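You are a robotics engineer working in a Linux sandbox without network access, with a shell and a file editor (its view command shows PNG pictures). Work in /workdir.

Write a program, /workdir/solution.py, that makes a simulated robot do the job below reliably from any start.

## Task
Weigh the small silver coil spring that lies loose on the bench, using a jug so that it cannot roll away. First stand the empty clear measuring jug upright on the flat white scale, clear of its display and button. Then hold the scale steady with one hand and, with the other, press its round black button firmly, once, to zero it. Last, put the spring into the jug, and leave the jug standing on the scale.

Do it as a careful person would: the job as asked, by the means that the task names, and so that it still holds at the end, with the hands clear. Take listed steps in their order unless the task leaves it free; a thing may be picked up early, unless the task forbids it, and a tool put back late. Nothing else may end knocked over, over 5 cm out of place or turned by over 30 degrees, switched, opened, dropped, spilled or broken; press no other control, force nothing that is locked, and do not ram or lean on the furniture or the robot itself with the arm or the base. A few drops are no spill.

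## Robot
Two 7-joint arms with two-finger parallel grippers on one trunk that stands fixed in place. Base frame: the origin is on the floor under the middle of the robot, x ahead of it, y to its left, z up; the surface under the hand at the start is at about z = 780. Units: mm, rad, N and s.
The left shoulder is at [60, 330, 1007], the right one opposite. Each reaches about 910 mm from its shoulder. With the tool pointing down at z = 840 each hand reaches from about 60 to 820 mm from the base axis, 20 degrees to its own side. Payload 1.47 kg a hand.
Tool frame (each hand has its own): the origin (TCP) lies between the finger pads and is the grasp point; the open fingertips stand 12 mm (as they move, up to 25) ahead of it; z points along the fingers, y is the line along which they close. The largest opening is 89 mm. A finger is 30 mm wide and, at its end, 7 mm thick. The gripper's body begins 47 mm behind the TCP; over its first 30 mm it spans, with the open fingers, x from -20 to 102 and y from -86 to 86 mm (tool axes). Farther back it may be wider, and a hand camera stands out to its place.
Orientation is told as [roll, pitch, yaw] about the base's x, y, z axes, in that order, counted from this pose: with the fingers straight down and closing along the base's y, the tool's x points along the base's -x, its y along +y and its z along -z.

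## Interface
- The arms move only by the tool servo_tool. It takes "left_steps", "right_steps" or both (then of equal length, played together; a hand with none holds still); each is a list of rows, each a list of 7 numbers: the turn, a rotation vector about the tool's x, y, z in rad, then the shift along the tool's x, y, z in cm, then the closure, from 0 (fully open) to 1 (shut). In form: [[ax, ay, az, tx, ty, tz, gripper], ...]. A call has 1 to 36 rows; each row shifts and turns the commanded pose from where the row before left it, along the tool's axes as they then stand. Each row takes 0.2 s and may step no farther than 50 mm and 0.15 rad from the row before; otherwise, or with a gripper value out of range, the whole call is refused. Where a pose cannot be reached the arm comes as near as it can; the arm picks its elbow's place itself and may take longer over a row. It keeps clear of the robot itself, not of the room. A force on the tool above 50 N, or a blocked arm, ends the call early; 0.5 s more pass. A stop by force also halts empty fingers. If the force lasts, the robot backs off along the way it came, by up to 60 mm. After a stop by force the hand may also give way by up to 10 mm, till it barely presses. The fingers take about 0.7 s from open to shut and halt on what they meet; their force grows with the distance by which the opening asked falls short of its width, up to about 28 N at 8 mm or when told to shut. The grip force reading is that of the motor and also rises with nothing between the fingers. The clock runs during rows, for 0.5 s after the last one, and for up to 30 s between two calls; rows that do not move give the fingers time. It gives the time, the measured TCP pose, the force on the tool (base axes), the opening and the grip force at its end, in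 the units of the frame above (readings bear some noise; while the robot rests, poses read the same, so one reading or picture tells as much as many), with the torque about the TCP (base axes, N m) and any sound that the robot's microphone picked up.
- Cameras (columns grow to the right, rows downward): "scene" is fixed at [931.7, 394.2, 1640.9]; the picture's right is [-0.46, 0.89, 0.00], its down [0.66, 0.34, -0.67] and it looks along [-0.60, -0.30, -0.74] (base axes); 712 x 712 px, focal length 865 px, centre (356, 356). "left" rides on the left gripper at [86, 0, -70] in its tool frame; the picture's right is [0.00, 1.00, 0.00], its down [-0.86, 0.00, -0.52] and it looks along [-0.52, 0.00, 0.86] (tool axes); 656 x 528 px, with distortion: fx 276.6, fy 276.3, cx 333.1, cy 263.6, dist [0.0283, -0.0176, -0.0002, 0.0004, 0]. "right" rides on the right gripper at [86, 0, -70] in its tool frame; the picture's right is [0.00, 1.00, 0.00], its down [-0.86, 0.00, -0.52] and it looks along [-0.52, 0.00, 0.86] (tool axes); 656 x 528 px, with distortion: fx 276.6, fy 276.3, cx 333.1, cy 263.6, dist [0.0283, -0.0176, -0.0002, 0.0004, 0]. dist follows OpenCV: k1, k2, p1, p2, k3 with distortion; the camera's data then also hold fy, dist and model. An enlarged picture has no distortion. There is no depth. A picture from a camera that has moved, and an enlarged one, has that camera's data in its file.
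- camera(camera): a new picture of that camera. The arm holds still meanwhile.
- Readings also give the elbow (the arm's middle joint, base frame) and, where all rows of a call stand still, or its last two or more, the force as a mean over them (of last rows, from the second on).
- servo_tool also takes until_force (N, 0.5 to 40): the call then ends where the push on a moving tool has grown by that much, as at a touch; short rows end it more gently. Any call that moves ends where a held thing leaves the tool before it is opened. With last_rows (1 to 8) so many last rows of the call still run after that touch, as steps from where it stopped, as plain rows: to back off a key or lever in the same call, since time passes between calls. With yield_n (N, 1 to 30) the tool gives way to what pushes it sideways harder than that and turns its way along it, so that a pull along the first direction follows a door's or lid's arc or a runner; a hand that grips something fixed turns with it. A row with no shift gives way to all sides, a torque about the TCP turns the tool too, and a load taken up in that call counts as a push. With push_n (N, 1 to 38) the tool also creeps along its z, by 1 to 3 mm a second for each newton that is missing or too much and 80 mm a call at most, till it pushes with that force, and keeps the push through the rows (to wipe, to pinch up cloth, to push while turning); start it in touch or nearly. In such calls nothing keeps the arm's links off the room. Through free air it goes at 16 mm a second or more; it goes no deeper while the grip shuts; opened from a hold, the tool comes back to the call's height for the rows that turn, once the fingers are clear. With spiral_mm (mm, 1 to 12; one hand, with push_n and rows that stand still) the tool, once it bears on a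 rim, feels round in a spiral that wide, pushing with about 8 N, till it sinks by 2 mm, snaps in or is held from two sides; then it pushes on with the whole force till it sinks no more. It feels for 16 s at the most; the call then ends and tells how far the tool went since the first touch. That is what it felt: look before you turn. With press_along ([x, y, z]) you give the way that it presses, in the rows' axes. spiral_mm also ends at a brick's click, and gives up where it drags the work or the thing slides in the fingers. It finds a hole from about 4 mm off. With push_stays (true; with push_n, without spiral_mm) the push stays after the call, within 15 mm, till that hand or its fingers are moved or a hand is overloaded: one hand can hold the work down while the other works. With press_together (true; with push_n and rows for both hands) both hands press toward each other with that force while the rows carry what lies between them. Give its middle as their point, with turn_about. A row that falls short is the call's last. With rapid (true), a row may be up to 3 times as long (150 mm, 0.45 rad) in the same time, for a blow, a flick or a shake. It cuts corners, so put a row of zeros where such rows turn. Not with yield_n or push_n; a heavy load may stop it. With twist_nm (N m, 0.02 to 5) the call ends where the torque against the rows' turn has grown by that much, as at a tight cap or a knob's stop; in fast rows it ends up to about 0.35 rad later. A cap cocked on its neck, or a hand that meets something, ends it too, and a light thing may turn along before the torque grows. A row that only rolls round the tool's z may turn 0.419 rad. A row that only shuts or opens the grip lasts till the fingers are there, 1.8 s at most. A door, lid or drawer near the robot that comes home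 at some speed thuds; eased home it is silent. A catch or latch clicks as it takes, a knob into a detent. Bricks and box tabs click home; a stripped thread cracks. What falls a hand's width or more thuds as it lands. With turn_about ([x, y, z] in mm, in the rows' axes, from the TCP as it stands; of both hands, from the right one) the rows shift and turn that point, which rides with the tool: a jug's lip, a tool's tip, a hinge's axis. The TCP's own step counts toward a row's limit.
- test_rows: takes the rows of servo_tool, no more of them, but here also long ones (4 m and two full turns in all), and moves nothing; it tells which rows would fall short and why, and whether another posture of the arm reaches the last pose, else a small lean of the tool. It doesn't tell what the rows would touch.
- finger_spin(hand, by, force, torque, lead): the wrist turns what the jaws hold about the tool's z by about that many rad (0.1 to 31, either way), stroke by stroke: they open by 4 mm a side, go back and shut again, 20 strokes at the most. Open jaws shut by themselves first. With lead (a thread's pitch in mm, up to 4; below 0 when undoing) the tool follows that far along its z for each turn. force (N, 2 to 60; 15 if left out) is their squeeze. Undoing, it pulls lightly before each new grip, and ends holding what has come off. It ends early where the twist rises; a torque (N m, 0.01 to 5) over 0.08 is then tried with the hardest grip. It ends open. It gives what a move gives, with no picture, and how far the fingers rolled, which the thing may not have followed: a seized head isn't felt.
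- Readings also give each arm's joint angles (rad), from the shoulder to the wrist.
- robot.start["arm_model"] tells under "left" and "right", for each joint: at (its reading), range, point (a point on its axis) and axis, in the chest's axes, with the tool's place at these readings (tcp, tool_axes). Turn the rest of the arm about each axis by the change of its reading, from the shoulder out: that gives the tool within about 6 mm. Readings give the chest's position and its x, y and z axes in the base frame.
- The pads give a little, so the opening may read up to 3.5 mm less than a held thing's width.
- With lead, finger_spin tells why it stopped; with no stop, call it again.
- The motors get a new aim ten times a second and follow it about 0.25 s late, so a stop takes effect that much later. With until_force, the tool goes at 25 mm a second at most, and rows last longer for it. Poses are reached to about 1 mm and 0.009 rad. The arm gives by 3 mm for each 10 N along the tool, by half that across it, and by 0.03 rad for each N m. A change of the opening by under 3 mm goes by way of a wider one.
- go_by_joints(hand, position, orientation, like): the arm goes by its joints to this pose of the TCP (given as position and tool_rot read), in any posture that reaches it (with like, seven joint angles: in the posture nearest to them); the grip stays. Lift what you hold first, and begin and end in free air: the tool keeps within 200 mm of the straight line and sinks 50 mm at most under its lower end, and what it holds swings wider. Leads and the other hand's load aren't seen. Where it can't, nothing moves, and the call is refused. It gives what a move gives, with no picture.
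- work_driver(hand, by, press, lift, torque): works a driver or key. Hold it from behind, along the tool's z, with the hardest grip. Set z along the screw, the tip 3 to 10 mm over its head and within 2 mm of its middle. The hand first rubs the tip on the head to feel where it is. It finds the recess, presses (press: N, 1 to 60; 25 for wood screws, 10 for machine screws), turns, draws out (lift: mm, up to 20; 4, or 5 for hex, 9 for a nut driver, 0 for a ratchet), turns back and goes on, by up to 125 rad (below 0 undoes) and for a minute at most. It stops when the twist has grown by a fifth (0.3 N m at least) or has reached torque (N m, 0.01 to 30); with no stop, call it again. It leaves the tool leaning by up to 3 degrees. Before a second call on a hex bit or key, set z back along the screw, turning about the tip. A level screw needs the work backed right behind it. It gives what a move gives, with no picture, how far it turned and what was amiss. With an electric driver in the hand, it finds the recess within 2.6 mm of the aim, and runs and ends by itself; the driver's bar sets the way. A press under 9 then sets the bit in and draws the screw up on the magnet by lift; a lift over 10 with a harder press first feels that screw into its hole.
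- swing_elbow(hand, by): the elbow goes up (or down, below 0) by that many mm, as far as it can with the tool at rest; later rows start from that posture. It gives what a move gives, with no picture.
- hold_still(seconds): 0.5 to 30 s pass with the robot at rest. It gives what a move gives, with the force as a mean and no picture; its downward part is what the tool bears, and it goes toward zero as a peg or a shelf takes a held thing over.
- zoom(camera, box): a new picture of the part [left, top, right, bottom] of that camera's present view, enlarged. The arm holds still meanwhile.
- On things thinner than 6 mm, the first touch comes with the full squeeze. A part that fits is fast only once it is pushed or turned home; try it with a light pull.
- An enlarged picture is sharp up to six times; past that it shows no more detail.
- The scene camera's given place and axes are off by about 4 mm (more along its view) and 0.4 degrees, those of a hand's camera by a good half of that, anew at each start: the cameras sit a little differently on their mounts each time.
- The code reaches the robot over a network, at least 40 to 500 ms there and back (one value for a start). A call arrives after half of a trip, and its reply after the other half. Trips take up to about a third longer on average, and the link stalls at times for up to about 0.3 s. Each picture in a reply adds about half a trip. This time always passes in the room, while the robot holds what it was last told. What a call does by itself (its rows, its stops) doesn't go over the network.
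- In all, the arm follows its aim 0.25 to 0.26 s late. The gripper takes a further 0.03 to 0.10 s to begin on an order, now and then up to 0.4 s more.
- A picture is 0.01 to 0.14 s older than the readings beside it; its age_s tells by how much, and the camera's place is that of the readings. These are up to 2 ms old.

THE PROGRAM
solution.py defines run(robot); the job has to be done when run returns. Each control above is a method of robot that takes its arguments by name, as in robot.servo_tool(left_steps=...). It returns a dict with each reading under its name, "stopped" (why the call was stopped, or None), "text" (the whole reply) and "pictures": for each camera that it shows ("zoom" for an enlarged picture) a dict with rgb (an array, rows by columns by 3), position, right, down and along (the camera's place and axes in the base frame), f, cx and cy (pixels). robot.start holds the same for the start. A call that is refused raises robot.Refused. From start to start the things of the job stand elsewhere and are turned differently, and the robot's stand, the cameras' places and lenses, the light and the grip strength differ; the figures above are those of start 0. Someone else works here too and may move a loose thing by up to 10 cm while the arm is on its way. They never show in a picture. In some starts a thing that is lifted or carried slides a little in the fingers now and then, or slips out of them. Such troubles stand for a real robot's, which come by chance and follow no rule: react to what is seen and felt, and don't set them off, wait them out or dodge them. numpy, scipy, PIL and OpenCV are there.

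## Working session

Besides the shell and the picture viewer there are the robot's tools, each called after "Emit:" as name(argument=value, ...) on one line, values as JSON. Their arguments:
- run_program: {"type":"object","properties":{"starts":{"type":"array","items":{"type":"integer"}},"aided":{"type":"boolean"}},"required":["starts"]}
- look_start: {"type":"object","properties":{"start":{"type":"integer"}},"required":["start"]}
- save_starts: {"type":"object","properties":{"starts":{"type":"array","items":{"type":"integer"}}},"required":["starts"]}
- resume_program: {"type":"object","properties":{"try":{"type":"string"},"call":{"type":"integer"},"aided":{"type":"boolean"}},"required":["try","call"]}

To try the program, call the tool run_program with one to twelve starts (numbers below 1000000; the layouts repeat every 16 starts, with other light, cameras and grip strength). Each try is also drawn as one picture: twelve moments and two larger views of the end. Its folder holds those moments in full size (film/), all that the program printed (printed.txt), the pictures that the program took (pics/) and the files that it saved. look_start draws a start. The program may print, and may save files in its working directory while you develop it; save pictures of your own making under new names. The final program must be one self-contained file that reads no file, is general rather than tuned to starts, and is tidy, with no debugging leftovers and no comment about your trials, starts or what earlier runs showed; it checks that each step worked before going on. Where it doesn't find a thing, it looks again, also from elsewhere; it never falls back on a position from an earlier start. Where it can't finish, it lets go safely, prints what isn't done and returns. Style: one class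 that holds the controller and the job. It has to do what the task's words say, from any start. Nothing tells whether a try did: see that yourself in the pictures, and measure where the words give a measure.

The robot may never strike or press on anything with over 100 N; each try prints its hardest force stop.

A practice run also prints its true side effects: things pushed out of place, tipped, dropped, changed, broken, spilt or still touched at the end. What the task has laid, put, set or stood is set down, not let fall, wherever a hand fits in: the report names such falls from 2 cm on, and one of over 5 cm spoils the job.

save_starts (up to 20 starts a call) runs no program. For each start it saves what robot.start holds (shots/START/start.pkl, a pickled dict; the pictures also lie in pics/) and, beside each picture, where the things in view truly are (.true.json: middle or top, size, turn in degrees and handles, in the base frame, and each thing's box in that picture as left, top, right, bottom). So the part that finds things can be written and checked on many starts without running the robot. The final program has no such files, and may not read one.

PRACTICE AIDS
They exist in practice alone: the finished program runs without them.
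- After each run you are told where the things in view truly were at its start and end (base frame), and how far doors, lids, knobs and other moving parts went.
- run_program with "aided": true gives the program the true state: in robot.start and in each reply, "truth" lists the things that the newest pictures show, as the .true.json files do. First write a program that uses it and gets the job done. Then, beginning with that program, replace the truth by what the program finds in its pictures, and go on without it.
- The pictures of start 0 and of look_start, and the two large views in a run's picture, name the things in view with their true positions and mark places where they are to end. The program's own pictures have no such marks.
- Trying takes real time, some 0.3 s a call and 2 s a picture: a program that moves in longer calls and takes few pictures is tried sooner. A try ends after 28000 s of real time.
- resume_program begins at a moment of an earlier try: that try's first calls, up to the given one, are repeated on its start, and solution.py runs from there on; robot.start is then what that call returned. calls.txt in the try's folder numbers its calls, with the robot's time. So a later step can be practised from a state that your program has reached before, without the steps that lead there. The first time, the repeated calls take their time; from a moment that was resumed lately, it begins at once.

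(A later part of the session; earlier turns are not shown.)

```bash
cd /workdir && cat build.sh && wc -l src/*.py && cat src/head.py
```

```text
#!/bin/bash
cd /workdir; cat src/head.py src/vision.py src/arm.py src/job.py > final.py
if [ "$1" = final ]; then cp final.py solution.py; else cat final.py src/dev.py $1 > solution.py; fi
python3 -c "import ast;ast.parse(open('solution.py').read())"
  125 src/arm.py
   66 src/collect.py
   61 src/dev.py
  115 src/head.py
  716 src/job.py
   11 src/probe1.py
  329 src/vision.py
 1423 total
"""Weigh a coil spring in a jug: jug onto the scale, zero the scale, spring into the jug.

Lengths are in mm, angles in rad, forces in N; places are in the robot's base frame.
"""
from collections import namedtuple

import cv2
import numpy as np
from scipy import ndimage, optimize
from scipy.spatial.transform import Rotation

HANDS = ("left", "right")
UP = np.array([0.0, 0.0, 1.0])
BENCH = 780.0
TRAVEL_HEIGHT = BENCH + 245.0

# The part of the bench within the arms' reach, and the map of the clutter round it.
WORK_MIDDLE = np.array([530.0, 0.0, BENCH])
WORK_HALF = (230.0, 800.0)
MAP_MIDDLE = np.array([620.0, 0.0, BENCH])
MAP_HALF = (280.0, 900.0)
MAP_GRAIN = 4.0

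# The hand, in its tool frame.
TOOL_DOWN = np.diag([-1.0, 1.0, -1.0])
CAMERA_AT = np.array([86.0, 0.0, -70.0])
CAMERA_PITCH = 0.544
FULL_OPENING = 89.0
TIP = 24.0
WRIST = 247.0

# The outline of an open fingertip, in the hand camera's axes (right, down, along).
FINGERTIP = np.array([(44.8, 35.6, 117), (44.7, 27.9, 112), (44.5, 21.0, 107), (46.7, 19.4, 107),
                      (52.8, 19.4, 107), (52.9, 23.6, 100), (53.0, 27.8, 93)])

# The things. The scale's own x runs across it and its y from the display to the far end.
SCALE_HALF = np.array([85.0, 110.0])
SCALE_TOP = BENCH + 18.0
PAN = (0.0, 18.0)
BUTTON = (55.0, -86.0)
BUTTON_TOP = SCALE_TOP + 3.0
DISPLAY = (0.0, -86.0)
HOLDS = [(x, 110.0, np.pi / 2) for x in (-50.0, -25.0, 0.0, 25.0, 50.0)] + [
    (-85.0, -85.0, np.pi), (-55.0, -110.0, -np.pi / 2)]
JUG_HEIGHT = 145.0
JUG_FOOT = 47.0
JUG_RIM = 60.0
JUG_RING = 40.5
SPRING_LENGTH = 36.0
SPRING_WIDTH = 22.0
SPRING_PITCH = 7.1

# Grasps: the fingers' opening on the way in, and where they take the jug's wall.
JUG_OPENING = 42.0
SPRING_OPENING = 46.0
WALL_RADIUS = 56.0
WALL_HEIGHT = JUG_HEIGHT - 20.0
WALL_SLOPE = 0.09
CARRY_HEIGHT = 38.0
HOLD_FORCE = 10.0
PRESS_DEPTH = 6.0

# What a find must score to be believed.
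FINGER_MATCH = 0.5
COIL_MATCH = 0.27
RING_MATCH = 0.5
RING_TRACE = 0.35
HANDLE_LEAD = 0.03

Pose = namedtuple("Pose", "p R")
Thing = namedtuple("Thing", "p yaw score")
Chart = namedtuple("Chart", "rgb seen points grain")


def heading(angle):
    """The level unit vector at this angle from the base's x."""
    return np.array([np.cos(angle), np.sin(angle), 0.0])


def turn(vector):
    """The matrix of a rotation vector."""
    return Rotation.from_rotvec(vector).as_matrix()


def wrap(angle):
    return (angle + np.pi) % (2 * np.pi) - np.pi


def attitude(yaw, lean=0.0, toward=0.0):
    """Tool axes: fingers down, turned by yaw, then the wrist leant over toward a heading."""
    return turn(lean * heading(toward + np.pi / 2)) @ turn(yaw * UP) @ TOOL_DOWN


def split_attitude(axes):
    """The yaw and the lean (a level rotation vector) that make up these tool axes."""
    swing = np.cross(UP, -axes[:, 2])
    size = np.linalg.norm(swing)
    lean = swing * (np.arctan2(size, -axes[2, 2]) / max(size, 1e-9))
    upright = turn(-lean) @ axes @ TOOL_DOWN
    return np.arctan2(upright[1, 0], upright[0, 0]), lean


def project(picture, points):
    """The pixels at which a picture shows these points."""
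    rays = np.asarray(points, float) - picture["position"]
    depth = np.maximum(rays @ picture["along"], 1e-3)
    x, y = rays @ picture["right"] / depth, rays @ picture["down"] / depth
    if picture.get("dist") is not None:
        k1, k2, p1, p2, k3 = picture["dist"]
        r2 = np.minimum(x * x + y * y, 2.5)
        gain = 1 + r2 * (k1 + r2 * (k2 + r2 * k3))
        x, y = (x * gain + 2 * p1 * x * y + p2 * (r2 + 2 * x * x),
                y * gain + 2 * p2 * x * y + p1 * (r2 + 2 * y * y))
    return np.stack([picture["cx"] + picture["f"] * x,
                     picture["cy"] + picture.get("fy", picture["f"]) * y], -1)
```

```bash
cd /workdir && cat src/vision.py
```

```text
def on(thing, x, y, z=0.0):
    """The point that lies at x, y, z in a thing's own axes."""
    x, y, z = (np.asarray(v, float)[..., None] for v in (x, y, z))
    return thing.p + x * heading(thing.yaw) + y * heading(thing.yaw + np.pi / 2) + z * UP


def within(thing, points):
    """These points in a thing's own axes."""
    return (np.asarray(points) - thing.p) @ turn(thing.yaw * UP)


def apart(a, b):
    """The level distance between two points."""
    return float(np.hypot(a[0] - b[0], a[1] - b[1]))


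def behind_on_level(picture, points, level):
    """Where the camera's rays through these points meet a level plane."""
    rays = points - picture["position"]
    return picture["position"] + rays * (level - picture["position"][2]) / rays[..., 2:]


def hand_boxes(opening):
    """The hand as boxes in its tool frame: fingers, links, body, fittings, camera."""
    gap = opening / 2
    boxes = [((-25, 25), (-53, 53), (-90, -47)), ((-38, 38), (-53, 53), (-160, -90)),
             ((-58, -35), (-20, 20), (-120, -82)), ((38, 80), (-6, 6), (-128, -88)),
             ((72, 110), (-16, 16), (-102, -64)), ((-42, 42), (-42, 42), (-280, -160))]
    for side in (-1, 1):
        boxes += [((-16, 16), (side * gap, side * (gap + 7)), (10, TIP)),
                  ((-16, 16), (side * gap, side * (gap + 14)), (-30, 14)),
                  ((-14, 14), (side * gap, side * (gap + 30)), (-50, -25)),
                  ((-8, 8), (side * gap, side * (53 + 0.8 * gap)), (-80, -38))]
    return np.array(boxes, float)


def clear_view(picture, pose, opening):
    """The mask of the pixels that the camera's own hand does not cover."""
    mask = np.ones(picture["rgb"].shape[:2], np.uint8)
    for box in hand_boxes(opening)[[0, 6, 7, 8, 9, 10, 11, 12, 13]]:
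        corners = np.stack(np.meshgrid(*box), -1).reshape(-1, 3) @ pose.R.T + pose.p
        pixels = np.clip(project(picture, corners), -2e4, 2e4).astype(np.int32)
        cv2.fillConvexPoly(mask, cv2.convexHull(pixels), 0)
    return cv2.erode(mask, np.ones((5, 5), np.uint8))


def sample(picture, points, blur=0.0):
    """The colours at an array of points (rows by columns by 3), and which of them are seen."""
    image = picture["rgb"].astype(np.float32)
    if blur > 0.4:
        image = cv2.GaussianBlur(image, (0, 0), blur)
    pixels = project(picture, points).astype(np.float32)
    rgb = cv2.remap(image, pixels, None, cv2.INTER_LINEAR, borderMode=cv2.BORDER_REPLICATE)
    return rgb, cv2.remap(picture["clear"], pixels, None, cv2.INTER_NEAREST) > 0


def chart(picture, middle, half, grain, yaw=0.0):
    """The level plane through middle as seen from straight above, one cell to each grain."""
    x, y = (np.arange(-round(h / grain), round(h / grain) + 1) * grain
            for h in np.broadcast_to(half, 2))
    points = on(Thing(np.asarray(middle, float), yaw, 0), *np.meshgrid(x, y, indexing="ij"))
    pixel = np.linalg.norm(picture["position"] - middle) / picture["f"]
    return Chart(*sample(picture, points, 0.4 * grain / pixel), points, grain)


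def lightness(rgb):
    return np.log(rgb.mean(-1) + 8)


def yellowness(rgb):
    """High on wood; low on white, grey and clear things; below zero on blue ones."""
    return np.log((rgb[..., :2].mean(-1) + 8) / (rgb[..., 2] + 8))


def smooth(image, sigma):
    return cv2.GaussianBlur(image.astype(np.float32), (0, 0), sigma)


def peaks(score, spacing, count):
    """The cells of the highest local peaks, best first."""
    cells = np.argwhere((score == ndimage.maximum_filter(score, int(spacing))) & (score > 0))
    return [tuple(c) for c in cells[np.argsort(-score[tuple(cells.T)])][:count]]


def box_kernel(half, band, yaw, grain):
    """Weights that give the mean within a turned rectangle less the mean just round it."""
    reach = int((np.hypot(*half) + band) / grain) + 1
    x, y = np.mgrid[-reach:reach + 1, -reach:reach + 1] * grain
    outside = np.maximum(abs(x * np.cos(yaw) + y * np.sin(yaw)) - half[0],
                         abs(y * np.cos(yaw) - x * np.sin(yaw)) - half[1])
    inner = np.clip(0.5 - outside / grain, 0, 1)
    outer = np.clip(0.5 - (outside - band) / grain, 0, 1) - inner
    return (inner / inner.sum() - outer / outer.sum()).astype(np.float32)


def best_box(view, feature, half, band, turns):
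    """Where, and how turned, a rectangle best stands out from its surroundings."""
    yaws = np.arange(turns) * np.pi / turns
    scores = np.array([cv2.filter2D(feature, -1, box_kernel(half, band, yaw, view.grain),
                                    borderType=cv2.BORDER_REPLICATE) for yaw in yaws])
    scores[:, ~view.seen] = -1
    k, i, j = np.unravel_index(scores.argmax(), scores.shape)
    return Thing(view.points[i, j], yaws[k], float(scores[k, i, j]))


def camera_offset(picture):
    """How far a hand's camera sits off its given place, told by where the open fingertips show."""
    axes = np.array([picture[key] for key in ("right", "down", "along")])
    offsets = np.mgrid[-7:7.1:0.5, -7:7.1:0.5, -11:11.1].reshape(3, -1).T
    outline = np.linspace(FINGERTIP[:-1], FINGERTIP[1:], 5, endpoint=False, axis=1).reshape(-1, 3)
    slope = np.dstack(np.gradient(smooth(np.log(picture["rgb"].max(-1) + 8.0), 1.0)))
    scores = []
    for side in (-1, 1):
        points = picture["position"] + (outline * (side, 1, 1) - offsets[:, None]) @ axes
        pixels = project(picture, points).astype(np.float32)
        outward = np.gradient(pixels[len(pixels) // 2], axis=0) * (-side, side)
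        outward /= np.linalg.norm(outward, axis=1, keepdims=True)
        rise = (cv2.remap(slope, pixels, None, cv2.INTER_LINEAR) * outward).sum(-1)
        scores.append(np.tanh(rise / 0.2).mean(1))
    best = np.sum(scores, axis=0).argmax()
    return Thing(offsets[best] @ axes, 0.0, float(min(score[best] for score in scores)))


def fit_scale(picture, guess, reach):
    """Fit the scale's top to the edges that stand against the bench. The score is the share found."""
    middles, normals, sides = [], [], []
    for axis, sign in ((0, -1), (0, 1), (1, -1), (1, 1)):
        normal = sign * np.eye(2)[axis]
        if within(guess, picture["position"])[:2] @ normal > SCALE_HALF[axis] + 40:
            continue
        for along in np.arange(22 - SCALE_HALF[1 - axis], SCALE_HALF[1 - axis] - 21, 4.0):
            middles.append(normal * SCALE_HALF + along * np.eye(2)[1 - axis])
            normals.append(normal)
            sides.append(axis)
    middles, normals, sides = np.array(middles), np.array(normals), np.array(sides)
    steps = np.arange(-reach - 3, reach + 3, 0.5)
    spots = middles[:, None] + steps[:, None] * normals[:, None]
    rgb, seen = sample(picture, on(guess, spots[..., 0], spots[..., 1]))
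    blue = rgb[..., 2] / max(np.percentile(rgb[..., 2], 80), 1)
    fall = -ndimage.gaussian_filter1d(blue, 2.0, axis=1, order=1)[:, 6:-6]
    found = steps[6:-6][fall.argmax(1)]
    use = seen.all(1) & (fall.max(1) > 0.015)
    lever = middles[:, 0] * normals[:, 1] - middles[:, 1] * normals[:, 0]
    terms = np.column_stack([normals, lever / 100, (middles * normals).sum(1) / 100])
    if min((use & (sides == 0)).sum(), (use & (sides == 1)).sum()) < 8:
        return guess._replace(score=0.0)
    shift = optimize.least_squares(lambda v: np.append(terms[use] @ v - found[use], 0.7 * v[3]),
                                   np.zeros(4), loss="soft_l1", f_scale=0.7).x
    agree = use & (abs(terms @ shift - found) < 2.5)
    share = min(agree[sides == k].sum() / max(seen.all(1)[sides == k].sum(), 20) for k in (0, 1))
    return Thing(on(guess, shift[0], shift[1]), guess.yaw + shift[2] / 100, share)


def find_button(picture, near, reach):
    """The dark disc of the button. The score is its contrast with the white round it."""
    view = chart(picture, np.array([near[0], near[1], BUTTON_TOP]), reach + 15, 0.5)
    radius = np.hypot(*np.mgrid[-28:29, -28:29]) * 0.5
    light = lightness(view.rgb)
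    dark, white = ((radius > 5) & (radius < 8.5)), ((radius > 10.5) & (radius < 14))
    contrast = cv2.filter2D(light, -1, (white / white.sum() - dark / dark.sum()).astype(np.float32))
    contrast[~ndimage.binary_erosion(view.seen, iterations=20)] = 0
    contrast[np.linalg.norm(view.points[..., :2] - near[:2], axis=-1) > reach] = 0
    cell = np.unravel_index(contrast.argmax(), contrast.shape)
    return Thing(view.points[cell], 0.0, float(contrast[cell]))


def find_scale(picture, near, half):
    """The scale's top face, or None."""
    view = chart(picture, np.array([near[0], near[1], SCALE_TOP]), half, 4.0)
    if view.seen.sum() < 1000:
        return None
    rgb = view.rgb.min(-1)
    white = np.clip(rgb / np.percentile(rgb[view.seen], 98), 0.4, 0.8)
    white[~view.seen] = 0.55
    scale = best_box(view, white.astype(np.float32), SCALE_HALF, 16, 45)
    for reach in (14, 6):
        scale = fit_scale(picture, scale, reach)
    ends = [scale, scale._replace(yaw=wrap(scale.yaw + np.pi))]
    buttons = [find_button(picture, on(end, *BUTTON), 5).score for end in ends]
    if scale.score < 0.5 or max(buttons) < min(buttons) + 0.12:
        return None
    return ends[int(np.argmax(buttons))]


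def track_scale(picture, scale):
    """The scale, if enough of its edges show where they were last seen, or None."""
    for reach in (10, 6):
        scale = fit_scale(picture, scale, reach)
    return scale if scale.score > 0.55 else None


def find_rings(picture, near, half, count=1):
    """Where the dark ring of a jug's foot lies in the level plane through near, best first."""
    view = chart(picture, near, np.add(half, JUG_RING + 4), 1.0)
    light = smooth(lightness(view.rgb), 1.1)
    xx, yy, xy = (cv2.Sobel(light, -1, *order) / 4 for order in ((0, 2), (2, 0), (1, 1)))
    total, count_seen = np.zeros_like(light), np.zeros_like(light)
    seen = view.seen.astype(np.float32)
    for angle in np.arange(36) * np.pi / 36:
        c, s = np.cos(angle), np.sin(angle)
        across = c * c * xx + 2 * c * s * xy + s * s * yy
        ridge = np.tanh((across - abs(xx + yy - across)) / 0.012) * seen
        for side in (-1, 1):
            shift = np.float32([[1, 0, side * JUG_RING * s], [0, 1, side * JUG_RING * c]])
            total += cv2.warpAffine(np.maximum(ridge, -0.3), shift, light.shape[::-1])
            count_seen += cv2.warpAffine(seen, shift, light.shape[::-1])
    score = total / np.maximum(count_seen, 50)
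    return [Thing(view.points[cell], 0.0, float(score[cell])) for cell in peaks(score, 40, count)]


def find_handle(picture, jug, scale):
    """The jug with its handle's heading. The score is that heading's lead over any other."""
    yaws = np.radians(np.arange(0, 360, 3.0))
    out, across = np.meshgrid(np.arange(68, 97, 3.0), np.arange(-25, 25.1, 1.25), indexing="ij")
    points = np.array([on(jug._replace(yaw=yaw), out, across, 126) for yaw in yaws])
    rgb, seen = sample(picture, points.reshape(-1, *points.shape[2:]), 1.0)
    looks = np.stack([yellowness(rgb), 0.15 * lightness(rgb)], -1).reshape(*points.shape[:3], 2)
    middle, left, right = (np.median(looks[:, :, abs(across[0] - at) < width], axis=2)
                           for at, width in ((0, 8), (-18, 5), (18, 5)))
    agree = ((middle - left) * (middle - right)).sum(-1)
    behind = within(scale, behind_on_level(picture, points[:, :, 6:-6], SCALE_TOP))
    on_scale = (abs(behind[..., :2]) < SCALE_HALF + 2).all(-1).any(-1)
    use = seen.reshape(points.shape[:3]).all(2) & ~on_scale
    score = (np.sign(agree) * np.sqrt(abs(agree)) * use).sum(1) / np.maximum(use.sum(1), 5)
    score = ndimage.gaussian_filter1d(score, 1.0, mode="wrap")
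    best = score.argmax()
    rival = score[abs(wrap(yaws - yaws[best])) > 0.4].max()
    return Thing(jug.p, wrap(yaws[best]), float(score[best] - max(rival, 0)))


def spring_spots(picture, near, half, count):
    """Small dark, greyish spots that may be the spring, likeliest first."""
    view = chart(picture, near, half, 2.0)
    light, yellow = smooth(lightness(view.rgb), 1.0), smooth(yellowness(view.rgb), 1.0)
    solid = ndimage.grey_closing(light, size=(5, 5))
    around = ndimage.grey_closing(solid, size=(23, 23))
    dark = smooth(np.minimum(around - solid, 0.5), 2.5)
    grey = smooth(np.minimum(ndimage.grey_closing(yellow, size=(17, 17)) - yellow, 0.12), 2.5)
    xx, yy, xy = (smooth(a * b, 3.5) for gx, gy in [np.gradient(light)]
                  for a, b in ((gx, gx), (gy, gy), (gx, gy)))
    rough = np.sqrt(np.maximum((xx + yy) / 2 - np.hypot((xx - yy) / 2, xy), 0))
    score = np.cbrt((dark + 0.05) * (grey + 0.005) * np.minimum(rough, 0.04))
    blue = view.rgb[..., 2] > 1.25 * view.rgb[..., 0] + 10
    score[ndimage.binary_dilation(ndimage.binary_fill_holes(blue), iterations=6)] = 0
    score[~ndimage.binary_erosion(view.seen, iterations=6)] = 0
    return [Thing(view.points[cell], 0.0, float(score[cell])) for cell in peaks(score, 20, count)]


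def find_spring(picture, near, half, scale):
    """The likeliest place of a lying coil: sharp wire edges, with a row of grey glints on top."""
    view = chart(picture, near, half + 24, 0.5)
    light, yellow = smooth(lightness(view.rgb), 0.7), smooth(yellowness(view.rgb), 1.2)
    disc = cv2.getStructuringElement(cv2.MORPH_ELLIPSE, (7, 7))
    wire = cv2.morphologyEx(light, cv2.MORPH_TOPHAT, disc)
    grey = ndimage.grey_closing(yellow, size=(13, 13)) - yellow
    glint = np.clip(wire / 0.3, 0, 1) * np.clip(grey / 0.1, 0, 1)
    gx, gy = np.gradient(light)
    half_size = (SPRING_LENGTH / 2, SPRING_WIDTH / 2)
    yaws = np.arange(45) * np.pi / 45
    scores = []
    for yaw in yaws:
        along = abs(gx * np.cos(yaw) + gy * np.sin(yaw))
        edges = np.clip((0.7 * along + 0.3 * np.hypot(gx, gy)) / 0.1, 0, 1) ** 2
        coil = cv2.filter2D(edges.astype(np.float32), -1, box_kernel(half_size, 6, yaw, 0.5))
        row = cv2.filter2D(glint, -1, box_kernel((half_size[0], 6), 8, yaw, 0.5))
        scores.append(np.sqrt(np.maximum(coil, 0) * np.clip(row, 0, 0.25)))
    scores = np.array(scores)
    scores[:, ~view.seen | (abs(view.points - near).max(-1) > half)] = 0
    scores[:, (abs(within(scale, view.points)[..., :2] - DISPLAY) < (38, 16)).all(-1)] = 0
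    best, rank = None, 0.0
    for i, j in peaks(scores.max(0), 30, 4):
        spring = Thing(view.points[i, j], yaws[scores[:, i, j].argmax()], scores[:, i, j].max())
        match = max(coil_match(picture, spring._replace(yaw=spring.yaw + more))
                    for more in np.radians(np.arange(-12, 13, 4)))
        if spring.score > 0.08 and match * spring.score > rank:
            best, rank = spring._replace(score=match), match * spring.score
    return best if best and best.score > COIL_MATCH else None


def coil_match(picture, spring):
    """How well the picture repeats itself one and two turns of wire along a spring's axis."""
    view = chart(picture, spring.p, (SPRING_LENGTH / 2, SPRING_WIDTH / 2 - 2), 0.35, spring.yaw)
    slope = np.tanh(np.gradient(smooth(lightness(view.rgb), 1.5), axis=0) / 0.04)

    def repeat(distance):
        lag = round(distance / view.grain)
        a, b = slope[:-lag], slope[lag:]
        return float((a * b).mean() / (np.sqrt((a * a).mean() * (b * b).mean()) + 0.02))

    if view.seen.mean() < 0.9:
        return 0.0
    return max((repeat(pitch) + repeat(2 * pitch)) / 2
               for pitch in SPRING_PITCH * np.array([0.975, 1.0, 1.025, 1.05]))


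def count_signs(picture, scale):
    """How many digits and letters the display shows ("0 g" has two), or None if unclear."""
    view = chart(picture, on(scale, *DISPLAY), (33, 12), 0.3, scale.yaw)
    light = smooth(lightness(view.rgb), 1.0)
    ink = ndimage.grey_closing(light, size=(17, 17)) - light
    strong = np.percentile(ink, 98)
    if not view.seen.all() or strong < 0.08:
        return None
    local = np.maximum(ndimage.maximum_filter1d(ink.max(1), 21), 0.45 * strong)
    marks, _ = ndimage.label(ink > 0.5 * local[:, None])
    sizes = [[(part.stop - part.start) * view.grain for part in box]
             for box in ndimage.find_objects(marks)]
    signs = sum(max(1, round(width / 10.5)) for width, height in sizes if height > 9)
    return signs if signs >= 2 else None


def map_clutter(pictures):
    """Distances to the strongly coloured things on the bench: the large ones, and the small."""
    views = [chart(picture, MAP_MIDDLE, MAP_HALF, MAP_GRAIN) for picture in pictures]
    coloured = np.zeros(views[0].seen.shape, bool)
    for view in views:
        yellow = yellowness(view.rgb)
        lit = view.seen & (lightness(view.rgb) > np.median(lightness(view.rgb)[view.seen]))
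        wood = np.median(yellow[lit])
        coloured |= view.seen & ((yellow > wood + 0.4) | (yellow < -0.3))
    labels, _ = ndimage.label(ndimage.binary_opening(coloured, np.ones((3, 3))))
    large, small = np.zeros_like(coloured), np.zeros_like(coloured)
    for label, box in enumerate(ndimage.find_objects(labels), 1):
        span = max(part.stop - part.start for part in box) * MAP_GRAIN
        (large if span > 80 else small)[labels == label] = True
    return [ndimage.distance_transform_edt(~mask) * MAP_GRAIN if mask.any()
            else np.full(mask.shape, 1e3) for mask in (large, ndimage.binary_dilation(small))]
```

```bash
cd /workdir && cat src/arm.py
```

```text
def arm_frames(model, angles):
    """For rows of joint angles: the tool's place and axes, and each joint's point and axis."""
    count = len(angles)
    axes, shift = np.tile(np.eye(3), (count, 1, 1)), np.tile(model["chest"], (count, 1))
    points, directions = [], []
    for k in range(7):
        points.append(axes @ model["point"][k] + shift)
        directions.append(axes @ model["axis"][k])
        axes = axes @ turn(np.outer(angles[:, k] - model["at"][k], model["axis"][k]))
        shift = points[-1] - axes @ model["point"][k]
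    return (axes @ model["tcp"] + shift, axes @ model["tool_axes"].T,
            np.stack(points, 1), np.stack(directions, 1))


def follow(model, angles, places, attitudes):
    """Follow a batch of tool paths by the least joint motion.

    Gives the joint angles along each path, and how far the tool stays off it at each step.
    """
    angles = np.array(np.broadcast_to(angles, (len(places), 7)))
    low, high = model["range"].T
    trace, misses = [], []
    for step in range(places.shape[1]):
        for _ in range(3):
            place, axes, points, directions = arm_frames(model, angles)
            miss = np.hstack([(places[:, step] - place) / 300, Rotation.from_matrix(
                attitudes[:, step] @ axes.transpose(0, 2, 1)).as_rotvec()])
            rates = np.concatenate([np.cross(directions, place[:, None] - points) / 300,
                                    directions], 2)
            gram = rates.transpose(0, 2, 1) @ rates + 1e-3 * np.eye(6)
            change = (rates @ np.linalg.solve(gram, miss[..., None]))[..., 0]
            angles = np.clip(angles + np.clip(change, -0.3, 0.3), low, high)
        misses.append(300 * np.linalg.norm(miss, axis=1))
        trace.append(angles)
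    return np.stack(trace, 1), np.stack(misses, 1)


def arm_balls(model, angles):
    """The arm and hand as balls: their middles for each row of joint angles, and their radii."""
    place, axes, joints, _ = arm_frames(model, angles)
    hand = np.array([[0, 0, 0, 25], [0, 28, -60, 36], [0, -28, -60, 36], [-5, 0, -115, 60],
                     [90, 0, -83, 27], [0, 0, -190, 48], [0, 0, -260, 52]], float)
    middles = [place + axes @ ball[:3] for ball in hand]
    middles += [joints[:, 3] + share * (joints[:, 5] - joints[:, 3])
                for share in np.linspace(0, 1, 6)]
    return np.stack(middles, 1), np.concatenate([hand[:, 3], np.full(6, 66.0)])


def arm_gap(a, b):
    """The least gap between two arms, for each pair of their postures."""
    (middles_a, radii_a), (middles_b, radii_b) = a, b
    distance = np.linalg.norm(middles_a[:, None, :, None] - middles_b[None, :, None], axis=-1)
    return (distance - radii_a[:, None] - radii_b).min((2, 3))


def hand_points(opening):
    """Points all over the hand's surface, in its tool frame."""
    points = []
    for box in hand_boxes(opening):
        grid = np.stack(np.meshgrid(*[np.linspace(a, b, int(abs(b - a) / 18) + 2)
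                                      for a, b in box]), -1).reshape(-1, 3)
        points.append(grid[np.isclose(grid[..., None], box).any((1, 2))])
    return np.concatenate(points)


def box_gap(points, middle, half):
    beyond = abs(points - middle) - half
    return np.linalg.norm(np.maximum(beyond, 0), axis=-1) + np.minimum(beyond.max(-1), 0)


def jug_gap(jug, points, handle=True):
    """How far these points are from the jug, taken as solid."""
    local = within(jug, points)
    height = np.clip(local[..., 2], 0, JUG_HEIGHT)
    out = np.hypot(local[..., 0], local[..., 1]) - np.interp(height, (0, JUG_HEIGHT),
                                                            (JUG_FOOT, JUG_RIM))
    over = local[..., 2] - JUG_HEIGHT
    gap = np.hypot(np.maximum(out, 0), np.maximum(over, 0)) + np.minimum(np.maximum(out, over), 0)
    if handle:
        gap = np.minimum(gap, box_gap(local, (75, 0, 80), (26, 11, 56)))
        gap = np.minimum(gap, box_gap(local, (-58, 0, 130), (16, 16, 15)))
    return gap


def scale_gap(scale, points):
    return box_gap(within(scale, points), (0, 0, -9), (*SCALE_HALF, 9))


def shortfall(gap, least, wished):
    """The cost of a gap: none from the wished one on, 1 at the least one, and ruin below it."""
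    return np.where(gap < least, np.inf, (np.maximum(wished - gap, 0) / (wished - least)) ** 2)


def touching(point, axes):
    """The pose in which the lowest edge of the shut fingertips lies at this point."""
    downward = -axes[2, :2]
    edge = np.where(abs(downward) > 0.04, np.sign(downward), 0) * (14.0, 6.0)
    return Pose(point - axes @ (*edge, TIP), axes)


def backed(pose, distance):
    """The pose drawn back along its fingers."""
    return Pose(pose.p - distance * pose.R[:, 2], pose.R)


def raised(pose, height):
    return Pose(pose.p + height * UP, pose.R)


def aloft(pose):
    """The pose at the height from which a hand can go anywhere."""
    return raised(pose, max(TRAVEL_HEIGHT - pose.p[2], 0))


def overhead(point, height, yaw=np.pi):
    """The pose in which the hand's camera looks straight down on a point."""
    axes = attitude(yaw, CAMERA_PITCH, yaw)
    return Pose(np.array([point[0], point[1], BENCH + height]) - axes @ CAMERA_AT, axes)


def within_tool(pose, points):
    """These points in the tool frame of a pose."""
    return (points - pose.p) @ pose.R
```

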